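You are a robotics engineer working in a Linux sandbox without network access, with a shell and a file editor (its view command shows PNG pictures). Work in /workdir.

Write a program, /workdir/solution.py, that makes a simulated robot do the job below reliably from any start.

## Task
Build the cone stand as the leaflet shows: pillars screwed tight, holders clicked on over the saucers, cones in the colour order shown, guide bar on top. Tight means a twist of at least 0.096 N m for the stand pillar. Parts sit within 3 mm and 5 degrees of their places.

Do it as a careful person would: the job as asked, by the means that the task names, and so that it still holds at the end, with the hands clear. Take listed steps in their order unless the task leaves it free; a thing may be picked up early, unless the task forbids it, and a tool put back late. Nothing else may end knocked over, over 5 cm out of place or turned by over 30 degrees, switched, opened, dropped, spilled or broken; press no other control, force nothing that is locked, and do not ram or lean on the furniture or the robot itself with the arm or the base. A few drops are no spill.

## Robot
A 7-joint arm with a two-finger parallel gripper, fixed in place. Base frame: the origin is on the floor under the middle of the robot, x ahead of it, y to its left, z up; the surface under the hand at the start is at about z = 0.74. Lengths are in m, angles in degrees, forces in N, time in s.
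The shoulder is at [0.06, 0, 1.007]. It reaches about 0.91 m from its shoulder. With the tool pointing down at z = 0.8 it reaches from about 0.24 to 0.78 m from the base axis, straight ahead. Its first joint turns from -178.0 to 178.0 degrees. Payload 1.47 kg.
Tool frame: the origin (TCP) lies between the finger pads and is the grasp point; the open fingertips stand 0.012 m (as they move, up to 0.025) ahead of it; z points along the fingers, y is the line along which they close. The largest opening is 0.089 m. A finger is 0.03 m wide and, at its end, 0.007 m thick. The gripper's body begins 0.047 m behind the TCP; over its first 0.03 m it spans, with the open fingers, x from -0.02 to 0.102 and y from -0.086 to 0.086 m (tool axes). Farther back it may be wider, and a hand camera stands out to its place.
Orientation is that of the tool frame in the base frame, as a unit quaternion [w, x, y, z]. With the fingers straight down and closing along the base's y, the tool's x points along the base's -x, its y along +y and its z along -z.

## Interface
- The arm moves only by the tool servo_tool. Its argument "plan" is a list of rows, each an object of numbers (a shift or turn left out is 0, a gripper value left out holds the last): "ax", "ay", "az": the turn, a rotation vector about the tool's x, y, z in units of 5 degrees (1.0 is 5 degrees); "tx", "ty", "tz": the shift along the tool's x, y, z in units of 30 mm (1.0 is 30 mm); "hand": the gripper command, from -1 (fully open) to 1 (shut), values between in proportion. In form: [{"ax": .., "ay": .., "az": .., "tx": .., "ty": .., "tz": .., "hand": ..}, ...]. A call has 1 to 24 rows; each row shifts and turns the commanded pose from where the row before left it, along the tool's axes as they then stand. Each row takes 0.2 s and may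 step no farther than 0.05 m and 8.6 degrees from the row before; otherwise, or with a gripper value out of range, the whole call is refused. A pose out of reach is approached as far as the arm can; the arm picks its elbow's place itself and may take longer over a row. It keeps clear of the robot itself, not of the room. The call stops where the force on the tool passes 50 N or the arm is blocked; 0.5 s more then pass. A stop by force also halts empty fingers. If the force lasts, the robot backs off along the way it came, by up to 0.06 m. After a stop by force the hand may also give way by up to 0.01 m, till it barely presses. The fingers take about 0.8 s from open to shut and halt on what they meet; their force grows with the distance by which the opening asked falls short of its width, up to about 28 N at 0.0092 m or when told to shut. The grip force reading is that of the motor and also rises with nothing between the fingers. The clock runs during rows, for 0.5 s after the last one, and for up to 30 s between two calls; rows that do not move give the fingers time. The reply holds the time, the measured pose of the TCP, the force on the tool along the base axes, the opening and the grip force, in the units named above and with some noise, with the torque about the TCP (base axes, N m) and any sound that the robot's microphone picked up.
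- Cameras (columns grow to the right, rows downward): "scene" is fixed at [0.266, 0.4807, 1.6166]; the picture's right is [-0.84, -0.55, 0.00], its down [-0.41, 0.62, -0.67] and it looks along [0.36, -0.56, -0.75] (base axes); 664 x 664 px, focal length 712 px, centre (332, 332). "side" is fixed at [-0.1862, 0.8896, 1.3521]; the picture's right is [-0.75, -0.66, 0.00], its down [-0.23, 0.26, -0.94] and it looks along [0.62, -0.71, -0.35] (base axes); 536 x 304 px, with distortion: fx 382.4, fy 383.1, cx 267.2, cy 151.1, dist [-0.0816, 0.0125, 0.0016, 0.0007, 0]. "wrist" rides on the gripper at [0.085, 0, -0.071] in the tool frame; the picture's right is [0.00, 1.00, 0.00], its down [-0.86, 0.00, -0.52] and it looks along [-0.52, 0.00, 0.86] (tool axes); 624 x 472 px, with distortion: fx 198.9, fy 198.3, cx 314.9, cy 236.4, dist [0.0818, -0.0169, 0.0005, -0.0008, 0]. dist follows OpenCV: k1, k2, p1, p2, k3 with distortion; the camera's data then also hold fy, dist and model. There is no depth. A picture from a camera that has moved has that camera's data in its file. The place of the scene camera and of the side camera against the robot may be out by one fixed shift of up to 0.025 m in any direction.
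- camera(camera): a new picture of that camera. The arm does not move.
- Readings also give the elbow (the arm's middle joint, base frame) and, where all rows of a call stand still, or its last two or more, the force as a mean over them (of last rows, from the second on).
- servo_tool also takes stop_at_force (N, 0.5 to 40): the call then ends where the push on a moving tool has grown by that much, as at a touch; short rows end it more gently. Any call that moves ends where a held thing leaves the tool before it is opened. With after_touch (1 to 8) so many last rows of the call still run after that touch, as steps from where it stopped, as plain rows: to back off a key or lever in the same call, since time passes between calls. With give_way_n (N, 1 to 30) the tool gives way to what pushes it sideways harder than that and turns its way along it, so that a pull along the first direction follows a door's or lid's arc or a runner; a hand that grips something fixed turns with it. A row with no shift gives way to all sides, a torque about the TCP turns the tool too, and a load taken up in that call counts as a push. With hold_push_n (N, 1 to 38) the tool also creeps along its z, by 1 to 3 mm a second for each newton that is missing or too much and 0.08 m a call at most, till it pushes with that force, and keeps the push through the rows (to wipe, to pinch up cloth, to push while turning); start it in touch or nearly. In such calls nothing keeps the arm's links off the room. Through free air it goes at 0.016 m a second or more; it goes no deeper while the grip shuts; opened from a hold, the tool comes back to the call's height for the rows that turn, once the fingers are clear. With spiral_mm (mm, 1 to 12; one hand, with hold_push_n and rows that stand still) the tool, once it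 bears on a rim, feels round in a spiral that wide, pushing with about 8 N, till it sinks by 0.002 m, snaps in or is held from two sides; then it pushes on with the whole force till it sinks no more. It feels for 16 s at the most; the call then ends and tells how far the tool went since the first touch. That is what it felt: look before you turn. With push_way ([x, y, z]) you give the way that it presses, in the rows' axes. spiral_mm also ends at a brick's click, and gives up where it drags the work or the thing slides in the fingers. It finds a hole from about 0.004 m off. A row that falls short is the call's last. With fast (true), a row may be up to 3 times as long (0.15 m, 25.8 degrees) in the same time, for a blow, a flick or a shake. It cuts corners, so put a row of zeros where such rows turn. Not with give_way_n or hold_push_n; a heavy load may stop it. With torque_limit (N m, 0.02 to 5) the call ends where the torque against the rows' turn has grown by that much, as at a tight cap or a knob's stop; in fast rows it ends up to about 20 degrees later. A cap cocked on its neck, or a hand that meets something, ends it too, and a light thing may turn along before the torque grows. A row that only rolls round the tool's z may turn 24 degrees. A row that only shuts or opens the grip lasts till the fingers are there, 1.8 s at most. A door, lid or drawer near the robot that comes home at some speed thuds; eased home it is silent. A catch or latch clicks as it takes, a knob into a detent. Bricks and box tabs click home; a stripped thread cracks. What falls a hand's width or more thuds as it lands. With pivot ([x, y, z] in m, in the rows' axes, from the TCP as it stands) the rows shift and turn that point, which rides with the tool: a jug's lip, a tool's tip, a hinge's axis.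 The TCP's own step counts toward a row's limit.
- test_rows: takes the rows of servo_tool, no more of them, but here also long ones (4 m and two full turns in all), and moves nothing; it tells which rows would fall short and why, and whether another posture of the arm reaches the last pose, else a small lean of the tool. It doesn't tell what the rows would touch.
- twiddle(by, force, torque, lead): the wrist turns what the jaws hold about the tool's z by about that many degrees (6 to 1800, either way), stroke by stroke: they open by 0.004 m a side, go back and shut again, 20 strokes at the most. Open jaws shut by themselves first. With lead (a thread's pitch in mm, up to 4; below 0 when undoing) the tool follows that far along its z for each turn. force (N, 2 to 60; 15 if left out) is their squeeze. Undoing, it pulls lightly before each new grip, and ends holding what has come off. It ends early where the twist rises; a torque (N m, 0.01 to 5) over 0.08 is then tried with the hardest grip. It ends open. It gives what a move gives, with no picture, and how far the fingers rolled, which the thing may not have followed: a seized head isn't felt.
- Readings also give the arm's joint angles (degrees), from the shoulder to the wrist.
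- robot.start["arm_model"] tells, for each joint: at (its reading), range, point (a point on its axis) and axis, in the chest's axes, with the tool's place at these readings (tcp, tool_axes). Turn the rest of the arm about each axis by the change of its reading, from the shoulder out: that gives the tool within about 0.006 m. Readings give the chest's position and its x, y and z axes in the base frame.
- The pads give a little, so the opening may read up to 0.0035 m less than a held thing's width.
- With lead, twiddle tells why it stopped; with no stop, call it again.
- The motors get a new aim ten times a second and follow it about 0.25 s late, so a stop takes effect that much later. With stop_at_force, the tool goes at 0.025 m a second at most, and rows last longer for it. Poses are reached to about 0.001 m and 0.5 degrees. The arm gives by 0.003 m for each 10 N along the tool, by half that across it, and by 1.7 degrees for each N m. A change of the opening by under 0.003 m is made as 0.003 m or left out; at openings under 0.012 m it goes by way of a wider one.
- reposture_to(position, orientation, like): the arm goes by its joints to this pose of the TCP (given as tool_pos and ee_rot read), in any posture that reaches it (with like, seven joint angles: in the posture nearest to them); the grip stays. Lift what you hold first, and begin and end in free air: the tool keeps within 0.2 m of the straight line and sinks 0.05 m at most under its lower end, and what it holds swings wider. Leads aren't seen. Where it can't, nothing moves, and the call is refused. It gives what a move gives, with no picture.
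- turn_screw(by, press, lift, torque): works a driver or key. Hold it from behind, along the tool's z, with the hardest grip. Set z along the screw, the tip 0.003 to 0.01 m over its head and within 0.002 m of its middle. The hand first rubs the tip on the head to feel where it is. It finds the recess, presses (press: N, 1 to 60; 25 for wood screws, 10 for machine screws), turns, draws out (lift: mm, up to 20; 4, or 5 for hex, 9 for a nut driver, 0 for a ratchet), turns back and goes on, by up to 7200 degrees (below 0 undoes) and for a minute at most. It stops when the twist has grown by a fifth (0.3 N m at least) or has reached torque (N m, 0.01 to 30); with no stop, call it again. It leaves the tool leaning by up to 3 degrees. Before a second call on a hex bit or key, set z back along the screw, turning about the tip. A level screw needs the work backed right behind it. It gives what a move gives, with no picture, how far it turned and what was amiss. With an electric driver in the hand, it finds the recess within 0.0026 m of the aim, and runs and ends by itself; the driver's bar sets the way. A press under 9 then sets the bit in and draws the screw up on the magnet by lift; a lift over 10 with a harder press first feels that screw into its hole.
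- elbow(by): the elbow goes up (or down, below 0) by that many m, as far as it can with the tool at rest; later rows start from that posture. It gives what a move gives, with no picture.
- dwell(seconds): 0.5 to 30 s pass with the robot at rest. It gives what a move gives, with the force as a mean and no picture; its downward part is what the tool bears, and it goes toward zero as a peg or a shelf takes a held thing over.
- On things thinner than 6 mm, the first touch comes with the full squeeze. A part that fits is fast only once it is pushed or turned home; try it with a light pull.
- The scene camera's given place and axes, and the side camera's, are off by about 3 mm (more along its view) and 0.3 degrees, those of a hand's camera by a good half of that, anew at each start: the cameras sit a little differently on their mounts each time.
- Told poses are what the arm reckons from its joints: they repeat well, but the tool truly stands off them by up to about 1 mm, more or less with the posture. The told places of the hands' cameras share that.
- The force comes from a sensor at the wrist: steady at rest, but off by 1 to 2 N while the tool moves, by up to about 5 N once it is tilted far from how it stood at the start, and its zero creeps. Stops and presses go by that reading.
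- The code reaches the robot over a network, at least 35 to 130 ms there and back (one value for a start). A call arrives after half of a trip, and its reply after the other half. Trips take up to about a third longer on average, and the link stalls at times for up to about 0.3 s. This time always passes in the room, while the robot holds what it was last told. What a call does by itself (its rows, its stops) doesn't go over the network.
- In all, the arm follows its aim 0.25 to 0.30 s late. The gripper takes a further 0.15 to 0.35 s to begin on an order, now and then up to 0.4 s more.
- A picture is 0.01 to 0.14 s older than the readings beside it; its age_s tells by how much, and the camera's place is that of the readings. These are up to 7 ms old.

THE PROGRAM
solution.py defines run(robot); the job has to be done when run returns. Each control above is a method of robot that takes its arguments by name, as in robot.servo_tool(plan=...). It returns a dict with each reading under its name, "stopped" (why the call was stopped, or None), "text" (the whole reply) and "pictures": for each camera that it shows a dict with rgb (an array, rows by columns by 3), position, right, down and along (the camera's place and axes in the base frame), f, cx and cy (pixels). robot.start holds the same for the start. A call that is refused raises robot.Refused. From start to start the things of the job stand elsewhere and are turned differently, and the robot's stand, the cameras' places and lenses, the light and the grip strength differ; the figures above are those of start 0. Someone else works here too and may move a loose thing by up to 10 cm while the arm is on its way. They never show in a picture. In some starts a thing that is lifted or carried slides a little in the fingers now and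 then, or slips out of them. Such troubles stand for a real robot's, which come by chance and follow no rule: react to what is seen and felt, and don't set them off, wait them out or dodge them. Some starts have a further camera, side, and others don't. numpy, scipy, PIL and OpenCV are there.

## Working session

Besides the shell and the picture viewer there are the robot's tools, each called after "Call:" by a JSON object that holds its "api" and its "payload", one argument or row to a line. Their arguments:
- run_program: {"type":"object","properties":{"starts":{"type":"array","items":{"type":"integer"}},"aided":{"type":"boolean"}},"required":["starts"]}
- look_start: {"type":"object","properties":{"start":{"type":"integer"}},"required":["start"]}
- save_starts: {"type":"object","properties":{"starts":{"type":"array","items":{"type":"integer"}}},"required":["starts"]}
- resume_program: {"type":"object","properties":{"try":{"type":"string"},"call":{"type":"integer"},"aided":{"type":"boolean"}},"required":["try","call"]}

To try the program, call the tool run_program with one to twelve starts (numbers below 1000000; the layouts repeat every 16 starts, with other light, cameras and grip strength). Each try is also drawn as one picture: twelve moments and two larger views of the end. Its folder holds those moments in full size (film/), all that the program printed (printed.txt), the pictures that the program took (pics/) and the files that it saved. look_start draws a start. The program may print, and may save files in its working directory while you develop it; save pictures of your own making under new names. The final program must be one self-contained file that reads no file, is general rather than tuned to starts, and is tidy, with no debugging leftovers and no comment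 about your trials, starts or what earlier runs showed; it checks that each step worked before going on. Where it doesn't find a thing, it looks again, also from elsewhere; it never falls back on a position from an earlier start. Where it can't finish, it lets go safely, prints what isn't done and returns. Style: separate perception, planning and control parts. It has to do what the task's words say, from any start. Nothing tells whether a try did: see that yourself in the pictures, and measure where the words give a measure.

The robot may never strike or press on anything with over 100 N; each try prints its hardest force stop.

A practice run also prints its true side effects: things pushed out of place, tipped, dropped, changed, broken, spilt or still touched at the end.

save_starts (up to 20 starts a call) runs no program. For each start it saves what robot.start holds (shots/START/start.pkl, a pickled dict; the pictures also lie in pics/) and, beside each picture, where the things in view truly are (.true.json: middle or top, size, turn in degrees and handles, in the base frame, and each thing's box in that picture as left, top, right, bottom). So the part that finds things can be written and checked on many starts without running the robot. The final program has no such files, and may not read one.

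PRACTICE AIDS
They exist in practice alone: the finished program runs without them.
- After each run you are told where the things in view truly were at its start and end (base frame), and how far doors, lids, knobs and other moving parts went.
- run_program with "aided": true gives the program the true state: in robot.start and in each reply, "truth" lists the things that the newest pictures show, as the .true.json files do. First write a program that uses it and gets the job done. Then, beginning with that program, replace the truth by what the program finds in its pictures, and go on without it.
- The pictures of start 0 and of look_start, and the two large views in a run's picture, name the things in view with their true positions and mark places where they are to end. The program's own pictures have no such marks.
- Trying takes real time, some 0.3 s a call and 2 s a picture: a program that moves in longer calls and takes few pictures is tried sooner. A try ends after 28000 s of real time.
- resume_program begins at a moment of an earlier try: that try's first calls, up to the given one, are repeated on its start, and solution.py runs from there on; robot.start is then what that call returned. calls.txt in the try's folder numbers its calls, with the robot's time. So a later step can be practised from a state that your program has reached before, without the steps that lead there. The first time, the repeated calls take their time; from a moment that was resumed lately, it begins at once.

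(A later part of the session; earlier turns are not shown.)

```bash
cd /workdir; cat src/f_control.py src/g_job.py
```

```text
# ======================================================================================
# Control
# ======================================================================================

ROW_KEYS = ("tx", "ty", "tz", "ax", "ay", "az")
ROW_UNITS = np.r_[[0.030] * 3, np.radians([5.0] * 3)]
MOST_ROWS = 24
MOST_TWIST = 30.0
PRESS_FORCES = (15.0, 22.0, 28.0, 33.0, 38.0, 38.0)
LAST_SHOVE = 0.004  # of the arm's give, for some 12 N more


class Trouble(Exception):
    """A step did not go as planned."""


def stepwise(start, poses, stride):
    """The poses, with more put in between so that no row is longer than stride or turns too far."""
    steps = []
    for goal in poses:
        angle = np.degrees(np.linalg.norm(rotation_between(start, goal)))
        count = int(np.ceil(max(distance(start, goal) / stride, angle / 8.0, 1e-6)))
        steps += [blend(start, goal, (k + 1) / count) for k in range(count)]
        start = goal
    return steps


def row_between(a, b):
    step = np.r_[apply(inverse(a), b[:3, 3]), rotation_between(a, b)] / ROW_UNITS
    return dict(zip(ROW_KEYS, map(float, step)))


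class Arm:
    """Moves the tool and the fingers, and takes the wrist camera's pictures."""

    def __init__(self, robot):
        self.robot = robot
        self.note(robot.start)
        self.camera = Camera(robot.start["pictures"]["wrist"], self.tool)

    def note(self, reply):
        w, x, y, z = reply["ee_rot"]
        self.tool = pose(reply["tool_pos"], Rotation.from_quat((x, y, z, w)).as_matrix())
        self.opening, self.joints = reply["width"], reply["joint angles"]
        self.text = reply.get("text", "")
        self.stopped = reply.get("stopped") or ("out of reach" if "out of reach" in self.text else None)
        return self.stopped

    def servo(self, rows, **options):
        return self.note(self.robot.servo_tool(plan=rows, **options))

    def view(self):
        picture = self.robot.camera(camera="wrist")["pictures"]["wrist"]
        return View(self.camera, picture, self.tool[:3, 3], self.opening)

    def is_twisted(self):
        """Whether the upper arm has drifted round its own axis, as it does when it stands upright."""
        return abs(self.joints[2]) > MOST_TWIST

    def reposture(self, tool):
        """Goes to a pose in free air with the elbow up."""
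        x, y, z, w = map(float, Rotation.from_matrix(tool[:3, :3]).as_quat())
        like = [float(bearing(tool[:3, 3] - SHOULDER)), -10, 0, 110, 0, 50, 0]
        self.note(self.robot.reposture_to(position=tool[:3, 3].tolist(), orientation=[w, x, y, z],
                                          like=like))

    def follow(self, poses, stride=0.04, **options):
        """Moves through the poses; returns why it was stopped, or None."""
        steps = stepwise(self.tool, poses, stride)
        for first in range(0, len(steps), MOST_ROWS - 2):
            chunk = stepwise(self.tool, steps[first:first + MOST_ROWS - 2], 0.045)[:MOST_ROWS]
            if self.servo(list(map(row_between, [self.tool] + chunk, chunk)), **options):
                break
        return self.stopped

    def move(self, poses, stride=0.04):
        if self.follow(poses, stride):
            raise Trouble("a move was stopped: " + self.stopped)

    def align(self, goal):
        """Moves to a pose nearby and corrects what is left over."""
        for _ in range(3):
            miss = np.linalg.norm(((self.tool - goal)[:3, 3] * (1, 1, 0.3)))
            if miss < 0.0006 and np.abs(rotation_between(self.tool, goal)).max() < np.radians(0.35):
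                break
            self.move([goal], 0.015)

    def lower(self, goal, force=4.0):
        """Goes gently to a pose, but no farther than a touch; returns the height still left."""
        self.follow([goal], 0.003, stop_at_force=force)
        return self.tool[2, 3] - goal[2, 3]

    def rise(self, height):
        """Goes straight up by that much, or as far as the arm reaches."""
        self.move([lifted(self.tool, self.tool[2, 3] + height)], 0.012)

    def open_to(self, opening):
        self.servo([{"hand": float(np.clip(1 - 2 * opening / OPEN, -1, 1))}])

    def shut(self):
        self.open_to(0.0)

    def push(self, force, rows, **options):
        """Pushes straight down with a steady force."""
        down = [float(value) for value in -self.tool[2, :3]]
        self.servo([{}] * rows, hold_push_n=force, push_way=down, **options)

    def feel_for_hole(self, width_mm):
        self.push(8.0, 4, spiral_mm=width_mm)
        self.push(1.0, 4)

    def press(self):
        """Pushes down ever harder till something snaps in, then eases off; True if it snapped."""
        for force in PRESS_FORCES:
            self.push(force, 12, give_way_n=1.0)
            if "snap" in self.text:
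                break
        else:
            self.follow([shift(z=-LAST_SHOVE) @ self.tool], 0.0005)
        snapped = "snap" in self.text
        self.push(1.0, 8, give_way_n=1.0)
        return snapped

    def is_set_to_roll(self):
        """Whether the tool points straight down, with room in the last joint to either side."""
        return angle_between(self.tool[:3, 2], -UP) < 1.5 and abs(self.joints[6]) < 60

    def screw(self, angle, torque):
        """Turns the thing between the jaws, up to a torque; returns how far, and if it is tight."""
        self.note(self.robot.twiddle(by=angle, force=15, torque=torque,
                                     lead=THREAD_PITCH * float(np.sign(angle))))
        rolled = re.search(r"fingers rolled: (-?[\d.]+)", self.text)
        return abs(float(rolled[1])) if rolled else 0.0, "rose to the torque" in self.text
# ======================================================================================
# The job
# ======================================================================================

SURVEY = [(0.40, azimuth, 1.02, 25) for azimuth in (-35, 0, 35)]  # radius, azimuth, height, lean
SURVEY += [(0.66, azimuth, 1.0, 18) for azimuth in (35, 0, -35)]
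TIGHT_TORQUE = 0.13
LEAST_TURN = 720.0  # a pillar that stops sooner has jammed on its thread
LEAD_INS = {"pillar": 0.005, "holder": 0.030}  # how far over their seats they stand till fastened
MOST_TROUBLES, MOST_MOVES = 12, 70


def survey_pose(radius, azimuth, height, lean, aside=0):
    return around_shoulder(radius, azimuth + aside, height) @ pointing(0, lean)


def free_pose(tool):
    """A pose high over the table, on the side where the tool is."""
    return survey_pose(0.42, np.clip(bearing(tool[:3, 3] - SHOULDER), -35, 35), 1.06, 0)


class Builder:
    def __init__(self, robot):
        self.arm, self.scene = Arm(robot), Scene()
        self.planner = Planner(self.scene)
        self.asides = itertools.cycle((0, 10, -10))
        self.colours = None
        self.move = None  # the one under way
        self.unfastened = None  # a part that stands on the base, yet to be screwed or pressed home
        self.turned = 0.0  # how far that part has been screwed

    # ----- looking and travelling -----

    def check_grip(self):
        if self.scene.held and self.arm.opening < 0.006:
            name = self.scene.held.kind.name
            self.scene.release(self.arm.tool)
            raise Trouble(f"the {name} slipped out of the fingers")

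    def look(self):
        self.check_grip()
        view = self.arm.view()
        if self.scene.held:
            self.scene.track_held(view)
            view.leave_out(self.scene.held)
        return view

    def watch(self):
        """A new view, which must agree with what is known of the loose parts."""
        view = self.look()
        if part := self.scene.moved_part(view):
            raise Trouble(f"the {part.kind.name} has left its place")
        return view

    def watch_base(self, earlier=()):
        view = self.watch()
        if not self.scene.track_base([*earlier, view]):
            raise Trouble("the base is not where it was")
        return view

    def travel(self, goal):
        legs = self.planner.route(self.arm.tool, goal, self.arm.opening)
        if legs is None:
            raise Trouble("there is no clear way for the hand")
        self.arm.move([tool for leg in legs for tool in leg + leg[-1:]])

    def untwist(self):
        """Brings the arm back to its plain posture, high over the table."""
        if self.arm.is_twisted():
            free = shift(z=0.08 if self.scene.held else 0.0) @ free_pose(self.arm.tool)
            try:
                self.travel(free)
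            except Trouble:
                self.arm.follow([lifted(self.arm.tool, free[2, 3])], 0.02)
            self.arm.reposture(free)

    def survey(self):
        """Views of the whole table, from other places than the last time."""
        views, aside = [], next(self.asides)
        for place in SURVEY[:3 if self.scene.held else 6]:
            self.travel(survey_pose(*place, aside))
            views.append(self.look())
        return views

    def explore(self):
        """Finds all things, calibrates the camera on them and reads the leaflet."""
        scene, views = self.scene, []
        self.arm.reposture(free_pose(self.arm.tool))
        for _ in range(3):
            views = views[-9:] + self.survey()
            scene.take_stock(views)
            base, leaflet = scene.one("base"), scene.one("leaflet")
            if base and leaflet:
                for heading in (-90, 0, 90):
                    self.travel(shift(*base.middle[:2], 1.0) @ pointing(heading, 10) @ shift(-0.02))
                    views.append(self.look())
                scene.calibrate(views)
                scene.take_stock(views)
                self.colours = read_colour_order(leaflet, views) or self.colours
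            if self.colours and not scene.missing():
                break
        if not self.colours:
            raise Trouble("the base was not found, or the leaflet could not be read")

    # ----- handling one part -----

    def pick(self, move):
        part, arm = move.part, self.arm
        self.untwist()
        arm.open_to(move.opening)
        views, tool = [], move.pick
        for height in (0.11, 0.04):
            hover = lifted(tool, tool[2, 3] + height)
            if views:
                arm.move([hover], 0.015)
            else:
                self.travel(hover)
            views.append(self.watch())
            if not self.scene.refine(part, views):
                raise Trouble(f"the {part.kind.name} is not where it was")
            part.pose = spun_like(part, move.pick @ move.grip.in_tool)
            tool = part.pose @ inverse(move.grip.in_tool)
        arm.align(shift(z=arm.tool[2, 3] - tool[2, 3]) @ tool)
        self.planner.setbacks.append(tool)
        if arm.lower(tool) > 0.003:
            raise Trouble(f"the hand met something on its way to the {part.kind.name}")
        arm.shut()
        if abs(arm.opening - move.grip.width) > 0.005:
            arm.open_to(max(move.opening, arm.opening + 0.01))
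            raise Trouble(f"the fingers did not get the {part.kind.name}")
        self.planner.setbacks.pop()
        self.move, move.origin = move, part.pose
        self.scene.grasp(part, arm.tool)
        arm.rise(0.04)
        self.look()

    def release(self, play):
        self.check_grip()
        self.arm.open_to(self.arm.opening + play)
        self.scene.release(self.arm.tool)

    def bring_over(self, move, height):
        """Carries the held part to that height over its goal; returns the goal, and the tool's."""
        arm, views = self.arm, []
        for stage in range(3):
            goal = self.planner.goal_of(move, arm.tool if stage else None)
            if goal is None:
                raise Trouble(f"there is no room to put the {move.part.kind.name} down as it is held")
            tool = goal @ inverse(self.scene.in_tool)
            hover = lifted(tool, tool[2, 3] + height + (0.008 if stage else 0.035))
            if stage == 0 or angle_between(hover[:3, 0], arm.tool[:3, 0]) > 12:
                self.travel(hover)
            if stage:
                arm.align(hover)
            if stage < 2:
                views.append(self.watch() if move.goals else self.watch_base(views))
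        return goal, tool

    def set_down(self, move):
        goal, tool = self.bring_over(move, 0.008)
        if self.arm.lower(shift(z=-0.008) @ tool, 3.0) > 0.015:
            raise Trouble(f"the {move.part.kind.name} met something on its way down")
        self.release(0.018)
        move.part.pose, move.part.slack = goal, FLAT
        self.arm.rise(0.06)

    def thread_on(self, tool, lead_in):
        """Lowers the held part onto its pin; returns how far it has stayed over where it should get."""
        arm = self.arm
        left = arm.lower(shift(z=-0.003) @ tool) - 0.003 - lead_in
        for _ in range(2):
            self.check_grip()
            if left < (0.002 if lead_in < 0.01 else 0.005):
                break
            arm.feel_for_hole(4 if left > 0.008 or lead_in else 2)
            left = arm.lower(shift(z=tool[2, 3] - arm.tool[2, 3] - 0.003) @ arm.tool) - 0.003 - lead_in
        return left

    def mount(self, move):
        part, base, name = move.part, self.scene.one("base"), family(move.part.kind)
        entry, lead_in = ENTRY_HEIGHTS[name] - move.seat[2, 3], LEAD_INS.get(name, 0.0)
        goal, tool = self.bring_over(move, entry)
        if self.thread_on(tool, lead_in) > min(0.008, (entry - lead_in) / 2):
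            raise Trouble(f"the {part.kind.name} did not go on")
        self.release(0.022 if name == "pillar" else 0.012)
        move.seat = inverse(base.pose) @ goal
        if lead_in:
            part.seat, self.unfastened, self.turned = move.seat @ shift(z=lead_in), part, 0.0
            self.scene.follow_base()
        else:
            self.arm.rise(0.07)
            if not self.scene.confirm_seated(part, move.seat, self.watch_base()):
                raise Trouble(f"the {part.kind.name} is not seen on its seat")
            part.seat = move.seat
            self.scene.follow_base()

    def fasten(self, part):
        home = self.screw_tight(part) if part.kind.name == "pillar" else self.click_home(part)
        part.seat, self.unfastened = self.move.seat if home else None, None
        self.scene.follow_base()
        if not home:
            raise Trouble(f"the {part.kind.name} could not be fastened")
        self.arm.rise(0.07)
        self.watch_base()

    def screw_tight(self, pillar):
        """Turns a pillar down by its head till the torque rises; False if it never does."""
        arm = self.arm
        if distance(arm.tool, self.planner.screwing_pose(pillar)) > 0.005 or not arm.is_set_to_roll():
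            arm.rise(0.07)
            arm.open_to(0.04)
            self.travel(shift(z=0.06) @ self.planner.screwing_pose(pillar))
            self.watch_base()
            tool = self.planner.screwing_pose(pillar)
            arm.align(shift(z=arm.tool[2, 3] - tool[2, 3]) @ tool)
            if arm.lower(tool) > 0.003:
                raise Trouble("the hand met something on its way to the pillar")
        for _ in range(5):
            angle, tight = arm.screw(1800, TIGHT_TORQUE)
            self.turned += angle
            if tight and self.turned > LEAST_TURN:
                return True
            if tight:
                arm.screw(-self.turned - 120, 2 * TIGHT_TORQUE)
                self.turned = 0.0
        return False

    def click_home(self, holder):
        """Presses a holder down with the shut fingertips; False if it is not on its spindle."""
        arm, base = self.arm, self.scene.one("base")
        arm.rise(0.04)
        arm.shut()
        tool = self.planner.press_pose(base.pose @ self.move.seat, holder)
        if tool is None:
            raise Trouble("there is no room to press the holder")
        self.travel(shift(z=0.045) @ tool)
        arm.align(shift(z=0.04) @ tool)
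        arm.lower(shift(z=-0.002) @ tool)
        if arm.tool[2, 3] > tool[2, 3] + 0.003:
            snapped = arm.press()
            if arm.tool[2, 3] > tool[2, 3] + 0.003:
                raise Trouble("the holder does not go home")
            if snapped:
                return True
        arm.rise(0.07)
        return self.scene.confirm_seated(holder, self.move.seat, self.look())

    # ----- when things go wrong -----

    def recover(self):
        """Gets the hand clear and looks the table over again."""
        arm, scene, move = self.arm, self.scene, self.move
        arm.follow([lifted(arm.tool, arm.tool[2, 3] + 0.06)], 0.012)
        if scene.held and arm.opening < 0.006:
            scene.release(arm.tool)
        self.untwist()
        scene.take_stock(self.survey())
        if scene.held:
            move.failures += 1
            move.goals = self.planner.goals_after_failure(move)
        for name, seat in self.open_steps()[0]:
            for part in scene.loose(name) if name not in LEAD_INS else ():
                on_seat = distance(part.pose, scene.one("base").pose @ seat) < 0.004 and part.tilt < 12
                if on_seat and part is not scene.held:
                    part.seat = seat
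        scene.follow_base()

    def give_up(self):
        """Puts down what the hand holds, and takes the hand clear."""
        arm = self.arm
        if self.scene.held:
            try:
                self.move.goals = self.planner.lying_goals(self.scene.held)
                self.set_down(self.move)
            except Trouble:
                arm.lower(shift(z=TABLE - arm.tool[2, 3]) @ arm.tool)
                arm.open_to(arm.opening + 0.015)
        arm.follow([lifted(arm.tool, max(arm.tool[2, 3], 1.0))], 0.012)

    # ----- the steps -----

    def steps(self):
        """The leaflet's steps, each a list of (kind of part, its seat in the frame of the base)."""
        steps = [[("pillar", at) for at in STUDS], [("saucer", at) for at in SPINDLES],
                 [("holder", at) for at in SPINDLES],
                 [(colour + " cone", at) for colour, at in zip(self.colours, SPINDLES)],
                 [("bar", SPINDLES[1])]]
        return [[(name, shift(*at, SEAT_HEIGHTS[family(KINDS[name])])) for name, at in step]
                for step in steps]

    def open_steps(self):
        """The steps that are not done yet, with the seats that are still empty."""
        steps = [[(name, seat) for name, seat in step
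                  if not any(distance(part.seat, seat) < 0.001 for part in self.scene.mounted(name))]
                 for step in self.steps()]
        return [step for step in steps if step]

    def advance(self, seats):
        """Makes the easiest move towards filling one of the seats."""
        if not (self.scene.held or self.unfastened):
            first = {name: seat for name, seat in seats[::-1]}
            moves = [self.planner.plan(part, seat) for name, seat in first.items()
                     for part in self.scene.loose(name)]
            if not any(moves):
                raise Trouble("no part for the next step is found within reach")
            self.pick(min(filter(None, moves), key=lambda move: move.cost))
        if self.scene.held:
            (self.set_down if self.move.goals else self.mount)(self.move)
        if self.unfastened:
            self.fasten(self.unfastened)

    def build(self):
        self.explore()
        troubles, upset = 0, False
        for _ in range(MOST_MOVES):
            if not self.open_steps():
                self.arm.follow([lifted(self.arm.tool, self.arm.tool[2, 3] + 0.08)], 0.02)
                return
            try:
                self.recover() if upset else self.advance(self.open_steps()[0])
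                upset = False
            except Trouble:
                troubles, upset = troubles + 1, True
                if troubles > MOST_TROUBLES:
                    raise
        raise Trouble("it takes too many moves")

    def undone(self):
        if not self.colours:
            return ["all parts"]
        return [name for step in self.open_steps() for name, _ in step]


def run(robot):
    builder = Builder(robot)
    try:
        builder.build()
    except (Trouble, robot.Refused) as reason:
        builder.give_up()
        print(f"Stopped: {reason}. Not mounted: {', '.join(builder.undone()) or 'nothing'}.")
    else:
        print("The cone stand is built.")
```

```bash
cd /workdir; cat dev.py build.py lg.sh dv.py; ls runs | tail -30; nproc; free -g
```

```text
# ---------------- development logging (not part of the final program) ----------------
import pickle as _pk, time as _time, traceback as _tb, os as _os
_JL = open('joints.txt', 'w', buffering=1); _LOG = open('log.txt', 'w', buffering=1); _ST = dict(n=0, truth=[], calls=0, clock=0, t0=_time.time())
def L(*a): print('%4d %6.1f' % (_ST['calls'], _ST['clock']), *a, file=_LOG)
_NM = {'leaflet': 'leaflet', 'pillar board': 'pillar parts', 'cone board': 'cone parts', 'base': 'stand base', 'pillar': 'stand pillar', 'bar': 'bar', 'saucer': 'saucer', 'holder': 'holder'}
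def _err(t):
    c = [x for x in _ST['truth'] if _NM.get(t.kind.name, 'overlocker') in x['name']]
    if not c: return '%s m%.2f at %s tilt %.0f' % (t.kind.name, t.match, t.middle.round(3), t.tilt)
    b = min(c, key=lambda x: np.linalg.norm(x['centre'] - t.middle))
    y = ' yaw %.1f' % (wrap(2 * (bearing(t.pose[:, 0]) - b['yaw'])) / 2) if t.kind.name in ('base', 'bar') else ''
    return '%s m%.2f err %s tilt %.0f/%s%s' % (t.kind.name, t.match, ((t.middle - b['centre']) * 1000).round(1), t.tilt, b['tilt'], y)
class _Robot:
    def __init__(s, r): s.r = r; s.start = r.start; s.Refused = r.Refused
    def __getattr__(s, name):
        def call(**k):
            if _ST['calls'] > 1000 or _time.time() - _ST['t0'] > 4000: raise RuntimeError('watchdog')
            o = getattr(s.r, name)(**k); _JL.write('%d %s %s %s\n' % (_ST['calls'] + 1, name, o.get('tool_pos'), o.get('joint angles'))); _ST['calls'] += 1; _ST['clock'] = o.get('clock', _ST['clock'])
            if name == 'camera':
                _ST['truth'] = o.get('truth', []); _ST['pic'] = o['pictures']['wrist']
            else:
                extra = [l for l in o['text'].split('\n') if not l.startswith(('clock', 'tool_pos', 'ee_rot', 'force', 'mean', 'wrist', 'width', 'grasp', 'joint', 'elbow', 'chest', 'truth', 'stops so far'))]
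                if extra or name != 'servo_tool' or set(k) - {'plan'} or 'hand' in k['plan'][0]:
                    L('    ', name, {a: b for a, b in k.items() if a not in ('plan', 'push_way', 'position', 'orientation', 'like')}, o.get('tool_pos'), 'F', o.get('force'), 'w', o.get('width'), 'J2 %.0f J3 %.0f J7 %.0f' % (o['joint angles'][1], o['joint angles'][2], o['joint angles'][6]), re.sub(r'stops so far: \d+, the hardest at \d+ N', '', ' | '.join(extra)).replace('the force on the tool changed by as much as was asked; the commanded pose now lies on the row\'s line, as far along as the tool got','TOUCH')[:330])
            return o
        return call
def _wrap(cls, name, before=None, after=None):
    f = getattr(cls, name)
    def g(s, *a, **k):
        if before: before(s, *a)
        r = f(s, *a, **k)
        if after: after(s, r, *a)
        return r
    setattr(cls, name, g)
def _state(sc): return dict(things=[(t.kind.name, t.pose, t.slack, t.seat, t is sc.held) for t in sc.things], in_tool=sc.in_tool)
def _looked(s, v):
    B = _ST['B']; _ST['n'] += 1
    _pk.dump(dict(pic=_ST['pic'], tcp=s.tool[:3, 3], tool=s.tool, opening=s.opening, truth=_ST['truth'], error=s.camera.error, mount=s.camera.mount, table=s.camera.table_colour, **_state(B.scene)), open('v%03d.pkl' % _ST['n'], 'wb'))
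    _pk.dump(dict(error=s.camera.error, mount=s.camera.mount, table=s.camera.table_colour, colours=B.colours, bare=B.scene.bare_table, cloth=np.float32(B.scene.cloth_height), **_state(B.scene)), open('s%04d.pkl' % _ST['calls'], 'wb')) if False else None
_wrap(Arm, 'view', after=_looked)
_wrap(Scene, 'track_base', after=lambda s, r, v: L('  v%d track' % _ST['n'], r, _err(s.one('base'))))
_wrap(Scene, 'refine', after=lambda s, r, t, v: L('  v%d refine' % _ST['n'], r, _err(t)))
_wrap(Scene, 'confirm_seated', after=lambda s, r, t, *a: L('  v%d seated' % _ST['n'], r, _err(t)))
def _pre(s, v): _ST['pre'] = _err(Thing(s.held.kind, v.tool @ s.in_tool))
_wrap(Scene, 'track_held', before=_pre, after=lambda s, r, v: L('  v%d held' % _ST['n'], 's%.2f' % s.held.support, _err(s.held), '<-', _ST['pre'].split('err')[-1]))
_wrap(Scene, 'take_stock', after=lambda s, r, v: L('STOCK missing', s.missing(), ' '.join('%s%.2f' % (t.kind.name[:3], t.match) for t in s.things)))
def _mv(s, m): L('PICK', m.part.kind.name, m.part.middle.round(3), 'rest' if m.goals else 'mount', 'cost %.1f lean %.0f w %.3f' % (m.cost, angle_between(m.pick[:3, 2], -UP), m.grip.width))
_wrap(Builder, 'pick', before=_mv)
_wrap(Arm, 'lower', after=lambda s, r, g, *a: L('   lowered, left %.1f mm, xy off %s' % (r * 1000, ((s.tool - g)[:2, 3] * 1000).round(1))))
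def _ckpt(s, *a):
    sc = s.scene; c = s.arm.camera
    _pk.dump(dict(error=c.error, mount=c.mount, table=c.table_colour, colours=s.colours, bare=sc.bare_table, cloth=np.float32(sc.cloth_height), **_state(sc)), open('c%04d.pkl' % _ST['calls'], 'wb')); L('CHECKPOINT')
_wrap(Builder, 'advance', before=_ckpt)
def _ti(s, *a): Exception.__init__(s, *a); L('TROUBLE', *a); print('%d TROUBLE' % _ST['calls'], str(a[0])[:90])
Trouble.__init__ = _ti
def _restore(B, f):
    d = _pk.load(open(f, 'rb')); c = B.arm.camera; c.error, c.mount, c.table_colour = d['error'], d['mount'], d['table']
    B.colours = d['colours']; B.scene.bare_table, B.scene.cloth_height = d['bare'], d['cloth']
    B.scene.things = [Thing(KINDS[k], P, slack=sl, seat=se) for k, P, sl, se, h in d['things']]
    B.explore = lambda: None
_run = run
def run(robot):
    robot = _Robot(robot)
    if RESUME:
        _ST['calls'] = int(RESUME[-8:-4])
        if 'wrist' not in robot.start.get('pictures', {}): robot.start = dict(robot.start, pictures=robot.r.camera(camera='wrist')['pictures']); _ST['calls'] += 1
    def made(s, *a):
        _ST['B'] = s
        if RESUME: _restore(s, RESUME)
    _wrap(Builder, '__init__', after=made)
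    try: _run(robot)
    except Exception: _tb.print_exc(file=_LOG); print(_tb.format_exc()[-200:])
    L('END real %.0f s cpu %.0f' % (_time.time() - _ST['t0'], _time.process_time())); print('end', _ST['calls'], _ST['clock'])
import glob,sys
parts=[open(f).read().rstrip('\n') for f in sorted(glob.glob('/workdir/src/*.py'))]
txt='\n\n\n'.join(parts)+'\n'
open('/workdir/core.py','w').write(txt)
if len(sys.argv)>1:
    if sys.argv[1]=='final': open('/workdir/solution.py','w').write(txt)
    else:
        res=sys.argv[2] if len(sys.argv)>2 else None
        open('/workdir/solution.py','w').write(txt+'\n\nRESUME = %r\n'%(res and '/workdir/'+res)+open('/workdir/'+sys.argv[1]).read())
#!/bin/bash
# compact log view
cut -c1-${W:-230} $1/log.txt | grep -v "servo_tool {} " | grep -v CHECKPOINT | sed -E "s/ +/ /g; s/servo_tool \{'stop_at_force': ([0-9.]+)\}/guard\1/; s/stopped in row [0-9]+: //; s/'//g; s/ True / /"
import subprocess; subprocess.run(['python','/workdir/build.py'])
from tools import *
import core as S, time
from core import *
def toolpose(o): return pose(o['tool_pos'],qmat(o['ee_rot']))
def dviews(s,ns):
    o=load(s); cam=Camera(o['pictures']['wrist'],toolpose(o))
    return [oview(cam,ds(s,n)) for n in ns]
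def oview(cam,o,w=None): return View(cam,o['pictures']['wrist'],o['tool_pos'],o.get('width',w or .089))
def dtruth(s):
    T={}
    for n in range(9):
        for t in ds(s,n)['truth']: T[(t['name'],round(t['centre'][0]/.02),round(t['centre'][1]/.02))]=t
    return list(T.values())
CC=dict(table=(0,120,0),wood=(200,140,60),white=(255,255,255),grey=(150,150,190),black=(0,0,0),cloth=(0,80,255),teal=(0,220,220),red=(255,0,0),yellow=(255,255,0))
def classes(v):
    im=sum(v.likely[k][...,None]*np.array(c) for k,c in CC.items())+(1-sum(v.likely[k] for k in CC))[...,None]*np.array([255,0,255])
    return np.uint8(np.clip(im*(0.5+0.5*v.free[...,None]),0,255))
def draw(v,things,k=1,others=None):
    im=cv2.resize(v.rgb,None,fx=k,fy=k,interpolation=cv2.INTER_CUBIC)
    for t in things:
        for col,pts,ways,out,rim in outline(t,v,others if others is not None else things):
            for p,r in zip(v.project(apply(t.pose,pts))[0],rim):
                cv2.circle(im,(int((p[0]+.5)*k),int((p[1]+.5)*k)),0 if k<3 else 1,(255,0,255) if r else (0,255,255),-1)
    return im
def crop(v,t,things,size=300,margin=1.25):
    uv,ok=v.camera.project(apply(inverse(v.pose),apply(t.pose,t.kind.corners)))
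    c=(uv.min(0)+uv.max(0))/2; h=min(400,max(np.ptp(uv,axis=0).max()*margin,20)); k=size/h
    M=np.array([[k,0,size/2-k*c[0]],[0,k,size/2-k*c[1]]]); im=cv2.warpAffine(v.rgb,M,(size,size),flags=cv2.INTER_CUBIC)
    for col,pts,ways,out,rim in outline(t,v,things):
        for p,r in zip(v.project(apply(t.pose,pts))[0]@M[:,:2].T+M[:,2],rim): cv2.circle(im,(int(round(p[0])),int(round(p[1]))),1,(255,0,255) if r else (0,255,255),-1)
    return im
def truethings(T,colours=None):
    out=[]
    for t in T:
        n=t['name']; c=np.array(t['centre'])
        k={'cone stand base':'base','cone saucer':'saucer','stand pillar':'pillar','thread guide bar':'bar','cone holder':'holder','overlocker cone':'red cone','cone stand leaflet':'leaflet','pillar parts board':'pillar board','cone parts board':'cone board'}.get(n)
        if k is None or t['tilt']>3: continue
        K=KINDS[k]; yaw=t['yaw']+(90 if 'board' in k else 0)+(90 if k=='pillar' else 0)
        P=pose(c)@turn('z',yaw)@pose(-K.middle)
        if 'board' in k: P[2,3]=TABLE
        out.append(Thing(K,P))
    return out
def truecal(s):
    vs=dviews(s,range(9)); th=truethings(dtruth(s))
    use=[t for t in th if t.kind.name in('base','pillar board','bar')]
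    fit({t:stiffness(t.pose,[.0003]*3,(.05,.05,.3)) for t in use},vs,th,calibrate=True)
    return vs,th
def rundir(r,s=None): return sorted(glob.glob(f'/workdir/runs/{r:03d}_start{"*" if s is None else s}'))[0]
def vload(r,n,s=None):
    d=pickle.load(open(f'{rundir(r,s)}/v{n:03d}.pkl','rb')); cam=Camera(d['pic'],d['tool']); cam.mount,cam.error,cam.table_colour=d['mount'],d['error'],d['table']
    v=View(cam,d['pic'],d['tcp'],d['opening']); sc=Scene()
    for k,P,sl,se,h in d['things']:
        t=Thing(KINDS[k],P,slack=sl,seat=se); sc.things.append(t)
        if h: sc.held=t; sc.in_tool=d['in_tool']; t.pose=v.tool@sc.in_tool
    cs=sorted(glob.glob(f'{rundir(r,s)}/c0*.pkl'))
    if cs: c=pickle.load(open(cs[0],'rb')); sc.bare_table,sc.cloth_height=c['bare'],c['cloth']
    return v,sc,d
016_start2
016_start3
016_start4
016_start5
016_start6
016_start7
016_start8
016_start9
017_start12
017_start13
017_start14
017_start15
018_start0
019_start0
020_start1
020_start2
020_start7
021_start0
021_start2
021_start3
021_start7
022_start0
022_start4
023_start4
024_start10
024_start11
024_start5
024_start6
024_start8
024_start9
2
               total        used        free      shared  buff/cache   available
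Mem:               3           0           3           0           0           3
Swap:              0           0           0
```

```bash
cd /workdir; W=260 ./lg.sh runs/024_start10 | awk '$1>=135 && $1<=330' | cut -c1-240
```

```text
 136 511.2 v38 track base m0.34 err [0.3 0.9 0. ] tilt 0/0 yaw -0.2
 136 511.2 v38 seated saucer m0.42 err [0.5 0.2 0.3] tilt 0/0
 136 511.2 PICK saucer [0.697 0.26 0.755] mount cost 1.1 lean 0 w 0.058
 140 520.2 v39 refine saucer m0.28 err [ 0.3 -0.7 0. ] tilt 0/0
 142 522.1 v40 refine saucer m0.31 err [ 0.3 -0.4 0. ] tilt 0/0
 144 526.6 guard4.0 [0.6978, 0.26, 0.7764] F [-0.2, 0.1, 0.3] w 0.0775 J2 58 J3 8 J7 -12 
 144 526.6 lowered, left 0.1 mm, xy off [0.5 0.4]
 146 530.3 TROUBLE the fingers did not get the saucer
 160 557.0 STOCK missing [] lea0.23 pil0.49 con0.48 bas0.34 pil0.32 sau0.42 pil0.32 bar0.52 sau0.68 sau0.54 hol0.39 hol0.34 hol0.36 red0.55 tea0.37 yel0.48
 160 557.0 PICK saucer [0.617 0.311 0.755] mount cost 1.2 lean 0 w 0.058
 164 575.0 v47 refine saucer m0.54 err [-0.6 0.3 0. ] tilt 0/0
 166 576.8 v48 refine saucer m0.50 err [-0.7 0.4 0.1] tilt 0/0
 169 582.2 guard4.0 [0.6177, 0.3102, 0.7767] F [-0.2, -0.1, 0.3] w 0.0775 J2 46 J3 14 J7 -23 
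 169 582.2 lowered, left 0.4 mm, xy off [ 0.4 -0.2]
 172 585.7 v49 held s0.31 saucer m0.40 err [ 0.3 -0.3 0.4] tilt 0/0 <- [ 0.3 -0.3 0.3] tilt 0/0
 173 589.8 TROUBLE a move was stopped: the held thing left the tool; the commanded pose is now the measured one
 186 613.3 STOCK missing [] lea0.23 pil0.49 con0.48 bas0.34 pil0.32 sau0.42 pil0.32 bar0.46 sau0.55 sau0.37 hol0.38 hol0.38 hol0.39 red0.54 tea0.44 yel0.46
 186 613.3 PICK saucer [0.491 0.309 0.755] mount cost 1.2 lean 0 w 0.058
 190 630.5 v56 refine saucer m0.32 err [ 0.2 -0. -0. ] tilt 0/0
 192 632.4 v57 refine saucer m0.28 err [ 0.2 0.1 -0. ] tilt 0/0
 196 638.6 guard4.0 [0.4913, 0.3099, 0.7753] F [-0.3, -0.3, 0.4] w 0.0775 J2 28 J3 14 J7 22 
 196 638.6 lowered, left -0.9 mm, xy off [0.1 0.8]
 199 642.2 v58 held s0.21 saucer m0.22 err [ 0.1 0.4 -0. ] tilt 0/0 <- [ 0.1 0.5 -0. ] tilt 0/0
 201 647.0 v59 held s0.32 saucer m0.41 err [0.7 0.5 0.7] tilt 1/0 <- [ 0.6 0.4 -0.2] tilt 0/0
 201 647.0 v59 track base m0.44 err [-0.5 0.2 -0.1] tilt 0/0 yaw -0.4
 203 648.4 v60 held s0.33 saucer m0.45 err [0.5 0.4 1.4] tilt 0/0 <- [0.6 0.3 1.4] tilt 0/0
 203 648.4 v60 track base m0.45 err [-0.5 0.2 -0.2] tilt 0/0 yaw -0.4
 204 653.7 guard4.0 [0.5715, 0.097, 0.7827] F [-0.6, -0.5, 1.4] w 0.0578 J2 25 J3 9 J7 -36 TOUCH
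 204 653.7 lowered, left 4.0 mm, xy off [0.4 0.5]
 207 657.0 v61 track base m0.48 err [-0.4 0.3 -0.2] tilt 0/0 yaw -0.3
 207 657.0 v61 seated saucer m0.35 err [0.4 0.7 0.8] tilt 0/0
 207 657.0 PICK saucer [0.562 0.165 0.755] mount cost 2.4 lean 12 w 0.058
 210 662.6 v62 refine saucer m0.28 err [ 0.1 -0.4 -0.1] tilt 19/160
 212 664.4 v63 refine saucer m0.25 err [ 0.3 0.1 -0.1] tilt 19/160
 216 670.6 guard4.0 [0.561, 0.1758, 0.7725] F [-0.4, -0.3, 0.6] w 0.0775 J2 31 J3 14 J7 -57 
 216 670.6 lowered, left -0.0 mm, xy off [ 0.8 -0.9]
 219 674.1 v64 held s0.27 saucer m0.47 err [-0.7 0.3 -0.6] tilt 19/160 <- [-0.7 0.3 -0.7] tilt 19/160
 222 681.5 v65 held s0.23 saucer m0.37 err [ 0.2 0.7 -0. ] tilt 0/179 <- [ 0.2 0.7 -0.1] tilt 0/179
 222 681.5 v65 track base m0.54 err [ 0.1 -0.1 -0.2] tilt 0/0 yaw -0.4
 225 683.7 v66 held s0.22 saucer m0.34 err [ 0.1 0.5 -0.2] tilt 0/179 <- [ 0.1 0.5 -0.2] tilt 0/179
 225 683.7 v66 track base m0.58 err [ 0.1 -0.1 -0.2] tilt 0/0 yaw -0.4
 226 689.2 guard4.0 [0.6487, 0.1059, 0.7823] F [-0.3, -0.2, 0.7] w 0.0578 J2 35 J3 10 J7 -42 TOUCH
 226 689.2 lowered, left 3.1 mm, xy off [-0.3 -0.5]
 229 692.3 v67 track base m0.54 err [ 0.1 -0.1 -0.2] tilt 0/0 yaw -0.4
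 229 692.3 v67 seated saucer m0.29 err [ 0.2 0.6 -0.1] tilt 0/180
 229 692.3 PICK holder [ 0.529 -0.06 0.754] rest cost 3.8 lean 34 w 0.031
 233 703.2 v68 refine holder m0.22 err [-0.1 -0.1 -0.6] tilt 96/96
 235 705.0 v69 refine holder m0.19 err [-0.2 -0.1 -0.5] tilt 96/96
 236 708.8 guard4.0 [0.533, -0.065, 0.774] F [-0.2, -0.3, 0.3] w 0.0508 J2 39 J3 -5 J7 20 
 236 708.8 lowered, left 1.2 mm, xy off [ 0.1 -0.6]
 239 712.2 v70 held s0.14 holder m0.13 err [-0.8 0.7 -0.8] tilt 96/96 <- [-0.7 0.7 -1. ] tilt 96/96
 242 719.4 v71 held s0.19 holder m0.19 err [-0.1 -0.4 -0.8] tilt 0/1 <- [-0. -0.3 -0.7] tilt 0/1
 246 722.4 v72 held s0.19 holder m0.17 err [ 0.5 0.5 -1.4] tilt 0/1 <- [ 0.6 0.6 -1.4] tilt 0/1
 247 724.8 guard3.0 [0.3183, -0.3277, 0.7694] F [-0.1, -0.3, 0.5] w 0.0314 J2 31 J3 -6 J7 -157 TOUCH
 247 724.8 lowered, left 7.4 mm, xy off [ 0.2 -0.8]
 249 727.7 PICK holder [ 0.336 -0.317 0.765] mount cost 0.8 lean 13 w 0.029
 253 736.1 v73 refine holder m0.26 err [ 0.3 0.6 -0. ] tilt 0/0
 255 738.0 v74 refine holder m0.24 err [ 0.5 0.3 -0. ] tilt 0/0
 257 742.5 guard4.0 [0.3358, -0.3181, 0.7906] F [-0.2, -0.2, 0.3] w 0.0495 J2 16 J3 -4 J7 -1 
 257 742.5 lowered, left -0.1 mm, xy off [ 0.2 -0.2]
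 260 745.9 v75 held s0.27 holder m0.33 err [-0.2 0.1 -0.2] tilt 0/0 <- [-0.1 0.1 -0.3] tilt 0/0
 263 753.8 v76 held s0.26 holder m0.31 err [-0.5 -0.2 0.3] tilt 0/0 <- [-0.5 -0.2 0.3] tilt 0/0
 263 753.8 v76 track base m0.44 err [ 0.2 0.7 -0.2] tilt 0/0 yaw -0.2
 265 755.2 v77 held s0.24 holder m0.27 err [0.5 0.2 0.8] tilt 0/0 <- [0.5 0.2 0.8] tilt 0/0
 265 755.2 v77 track base m0.38 err [ 0.3 0.9 -0.1] tilt 0/0 yaw -0.2
 266 758.3 guard4.0 [0.4975, 0.0892, 0.8391] F [-0.3, -0.7, 0.9] w 0.0287 J2 15 J3 29 J7 -24 TOUCH
 266 758.3 lowered, left 31.5 mm, xy off [-0. -0.5]
 274 773.6 guard4.0 [0.4973, 0.09, 0.8631] F [-0.9, 0.1, 2.8] w 0.0 J2 4 J3 26 J7 -151 TOUCH
 274 773.6 lowered, left 30.9 mm, xy off [0.1 0.7]
 275 776.7 servo_tool {hold_push_n: 15.0, give_way_n: 1.0} [0.4971, 0.09, 0.8538] F [0.3, -0.1, 13.7] w 0.0 J2 6 J3 26 J7 -150 
 276 779.7 servo_tool {hold_push_n: 22.0, give_way_n: 1.0} [0.4964, 0.0897, 0.8345] F [-1.3, -0.8, 21.4] w 0.0 J2 8 J3 25 J7 -150 heard: snap
 277 781.9 servo_tool {hold_push_n: 1.0, give_way_n: 1.0} [0.4937, 0.0893, 0.8347] F [-0.5, 0.1, 0.8] w 0.0 J2 8 J3 25 J7 -150 
 279 783.8 v78 track base m0.60 err [-0.3 0.2 -0.1] tilt 0/0 yaw -0.4
 279 783.8 PICK holder [ 0.584 -0.21 0.764] rest cost 4.0 lean 34 w 0.031
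 283 795.6 v79 refine holder m0.22 err [-0.7 -0.2 -0.5] tilt 96/96
 285 797.0 v80 refine holder m0.20 err [-1. 0.2 -0.4] tilt 96/96
 286 800.7 guard4.0 [0.5894, -0.214, 0.7833] F [-0.3, -0.3, 0.5] w 0.0508 J2 67 J3 -9 J7 13 
 286 800.7 lowered, left -1.1 mm, xy off [-0.2 -0. ]
 289 803.6 v81 held s0.17 holder m0.16 err [-0.9 1. -0.9] tilt 96/96 <- [-0.9 1. -0.9] tilt 96/96
 292 811.4 v82 held s0.20 holder m0.22 err [ 0.6 0.6 -1.1] tilt 0/0 <- [ 0.7 0.5 -1.1] tilt 0/0
 296 814.3 v83 held s0.19 holder m0.18 err [ 0.4 -0.4 -1. ] tilt 0/0 <- [ 0.4 -0.5 -1. ] tilt 0/0
 297 816.9 guard3.0 [0.3178, -0.3277, 0.7696] F [-0.3, 0.0, 1.1] w 0.0317 J2 31 J3 -4 J7 -157 TOUCH
 297 816.9 lowered, left 7.1 mm, xy off [ 0. -0.2]
 299 819.7 PICK holder [ 0.336 -0.317 0.765] mount cost 0.2 lean 0 w 0.029
 303 827.8 v84 refine holder m0.28 err [-0.4 -0.4 -0. ] tilt 0/0
 305 829.6 v85 refine holder m0.23 err [ 0.1 -0. -0. ] tilt 0/0
 309 835.9 guard4.0 [0.3343, -0.317, 0.7908] F [-0.5, 0.0, 0.8] w 0.0495 J2 9 J3 5 J7 2 
 309 835.9 lowered, left 0.1 mm, xy off [-0.8 0. ]
 312 839.3 v86 held s0.26 holder m0.30 err [-1.2 0.1 -1. ] tilt 3/0 <- [-0.9 -0.2 0.2] tilt 1/0
 315 847.0 v87 held s0.24 holder m0.25 err [-1.1 -0.3 -1.3] tilt 0/3 <- [-1.1 -0.2 -1.3] tilt 0/3
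 315 847.0 v87 track base m0.55 err [-0.2 0. -0.1] tilt 0/0 yaw -0.4
 319 850.0 v88 held s0.24 holder m0.26 err [-0.8 -0.4 -0.5] tilt 1/3 <- [-0.8 -0.4 1.4] tilt 1/3
 319 850.0 v88 track base m0.59 err [-0.2 0.1 -0.2] tilt 0/0 yaw -0.4
 323 855.7 guard4.0 [0.5724, 0.0964, 0.8426] F [0.1, -0.2, 1.0] w 0.0287 J2 24 J3 33 J7 2 TOUCH
 323 855.7 lowered, left 31.8 mm, xy off [-0.1 -0.2]
 330 866.7 guard4.0 [0.5711, 0.0957, 0.8636] F [-0.9, -0.4, 1.5] w 0.0 J2 19 J3 32 J7 5 TOUCH
 330 866.7 lowered, left 31.5 mm, xy off [-0.2 -0.4]
```

```bash
cd /workdir; for r in runs/020_* runs/021_* runs/022_* runs/024_*; do echo "== $r picks $(grep -c PICK $r/log.txt) $(tail -1 $r/log.txt)"; grep -E "left the tool|slipped|thud|slid" $r/log.txt | cut -c1-250 | sed -E "s/ +/ /g"; done
```

```text
== runs/020_start1 picks 23  523 1133.1 END real 992 s cpu 105
== runs/020_start2 picks 18  359  835.4 END real 717 s cpu 100
== runs/020_start7 picks 19  380  884.5 END real 755 s cpu 95
== runs/021_start0 picks 9  452 1014.5      servo_tool {'stop_at_force': 4.0} [0.5742, -0.3042, 0.8075] F [0.0, -1.4, 0.1] w 0.0511 elz 1.03 J7 28 out of reach, approached as far as the arm can: row 9 (row 9: joint 1 at its end (1 is at the shoulder); short by 0.003 m and 0.0 degrees)
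== runs/021_start2 picks 7  343  879.7 END real 733 s cpu 127
== runs/021_start3 picks 19  448  968.3 END real 847 s cpu 60
== runs/021_start7 picks 18  432  938.7 END real 934 s cpu 62
== runs/022_start0 picks 16  399  934.8 END real 958 s cpu 66
== runs/022_start4 picks 19  457  995.7 END real 981 s cpu 71
== runs/024_start10 picks 14  639 1546.0 END real 2298 s cpu 140
 173 589.8 servo_tool {} [0.5708, 0.096, 0.899] F [-0.1, -0.2, 0.1] w 0.0106 J2 13 J3 6 J7 -9 stopped in row 15: the held thing left the tool; the commanded pose is now the measured one
 173 589.8 TROUBLE a move was stopped: stopped in row 15: the held thing left the tool; the commanded pose is now the measured one
== runs/024_start11 picks 17  397  929.7 END real 1026 s cpu 71
== runs/024_start5 picks 18  484 1145.4 END real 1376 s cpu 117
 100 328.9 servo_tool {} [0.5087, -0.2624, 0.9501] F [-0.5, -0.2, -0.1] w 0.0 J2 -0 J3 -5 J7 44 stopped in row 12: the held thing left the tool; the commanded pose is now the measured one
 100 328.9 TROUBLE a move was stopped: stopped in row 12: the held thing left the tool; the commanded pose is now the measured one
== runs/024_start6 picks 4  122  448.7 END real 487 s cpu 76
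== runs/024_start8 picks 8  278  767.5 END real 840 s cpu 102
 218 644.9 servo_tool {} [0.3884, -0.2298, 1.0205] F [-0.1, 0.3, -0.4] w 0.0 J2 -37 J3 -26 J7 18 heard: thud | stopped in row 17: the held thing left the tool; the commanded pose is now the measured one
 218 644.9 TROUBLE a move was stopped: stopped in row 17: the held thing left the tool; the commanded pose is now the measured one
 219 645.5 servo_tool {} [0.388, -0.2298, 1.028] F [-0.2, 0.3, -0.7] w 0.0 J2 -37 J3 -25 J7 18 heard: thud | stopped in row 1: the held thing left the tool; the commanded pose is now the measured one
 220 648.7 servo_tool {} [0.4218, -0.1689, 1.0202] F [-0.2, 0.1, -0.7] w 0.0 J2 -36 J3 -21 J7 15 heard: thud
 249 701.4 servo_tool {} [0.423, -0.1696, 1.0208] F [-0.6, 0.1, -0.9] w 0.0267 J2 -33 J3 0 J7 0 heard: thud | stopped in row 6: the held thing left the tool; the commanded pose is now the measured one
 249 701.4 TROUBLE a move was stopped: stopped in row 6: the held thing left the tool; the commanded pose is now the measured one
 273 752.3 servo_tool {} [0.3534, -0.2873, 0.8149] F [0.1, -0.2, -0.7] w 0.0 J2 8 J3 6 J7 142 stopped in row 16: the held thing left the tool; the commanded pose is now the measured one
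 273 752.3 TROUBLE a move was stopped: stopped in row 16: the held thing left the tool; the commanded pose is now the measured one
 275 759.2 TROUBLE the holder slipped out of the fingers
== runs/024_start9 picks 5  137  482.8 END real 494 s cpu 52
 124 452.3 servo_tool {} [0.711, 0.2002, 0.9969] F [0.8, -0.2, 0.5] w 0.0044 J2 40 J3 11 J7 3 heard: thud | stopped in row 7: the held thing left the tool; the commanded pose is now the measured one
 124 452.3 TROUBLE a move was stopped: stopped in row 7: the held thing left the tool; the commanded pose is now the measured one
```

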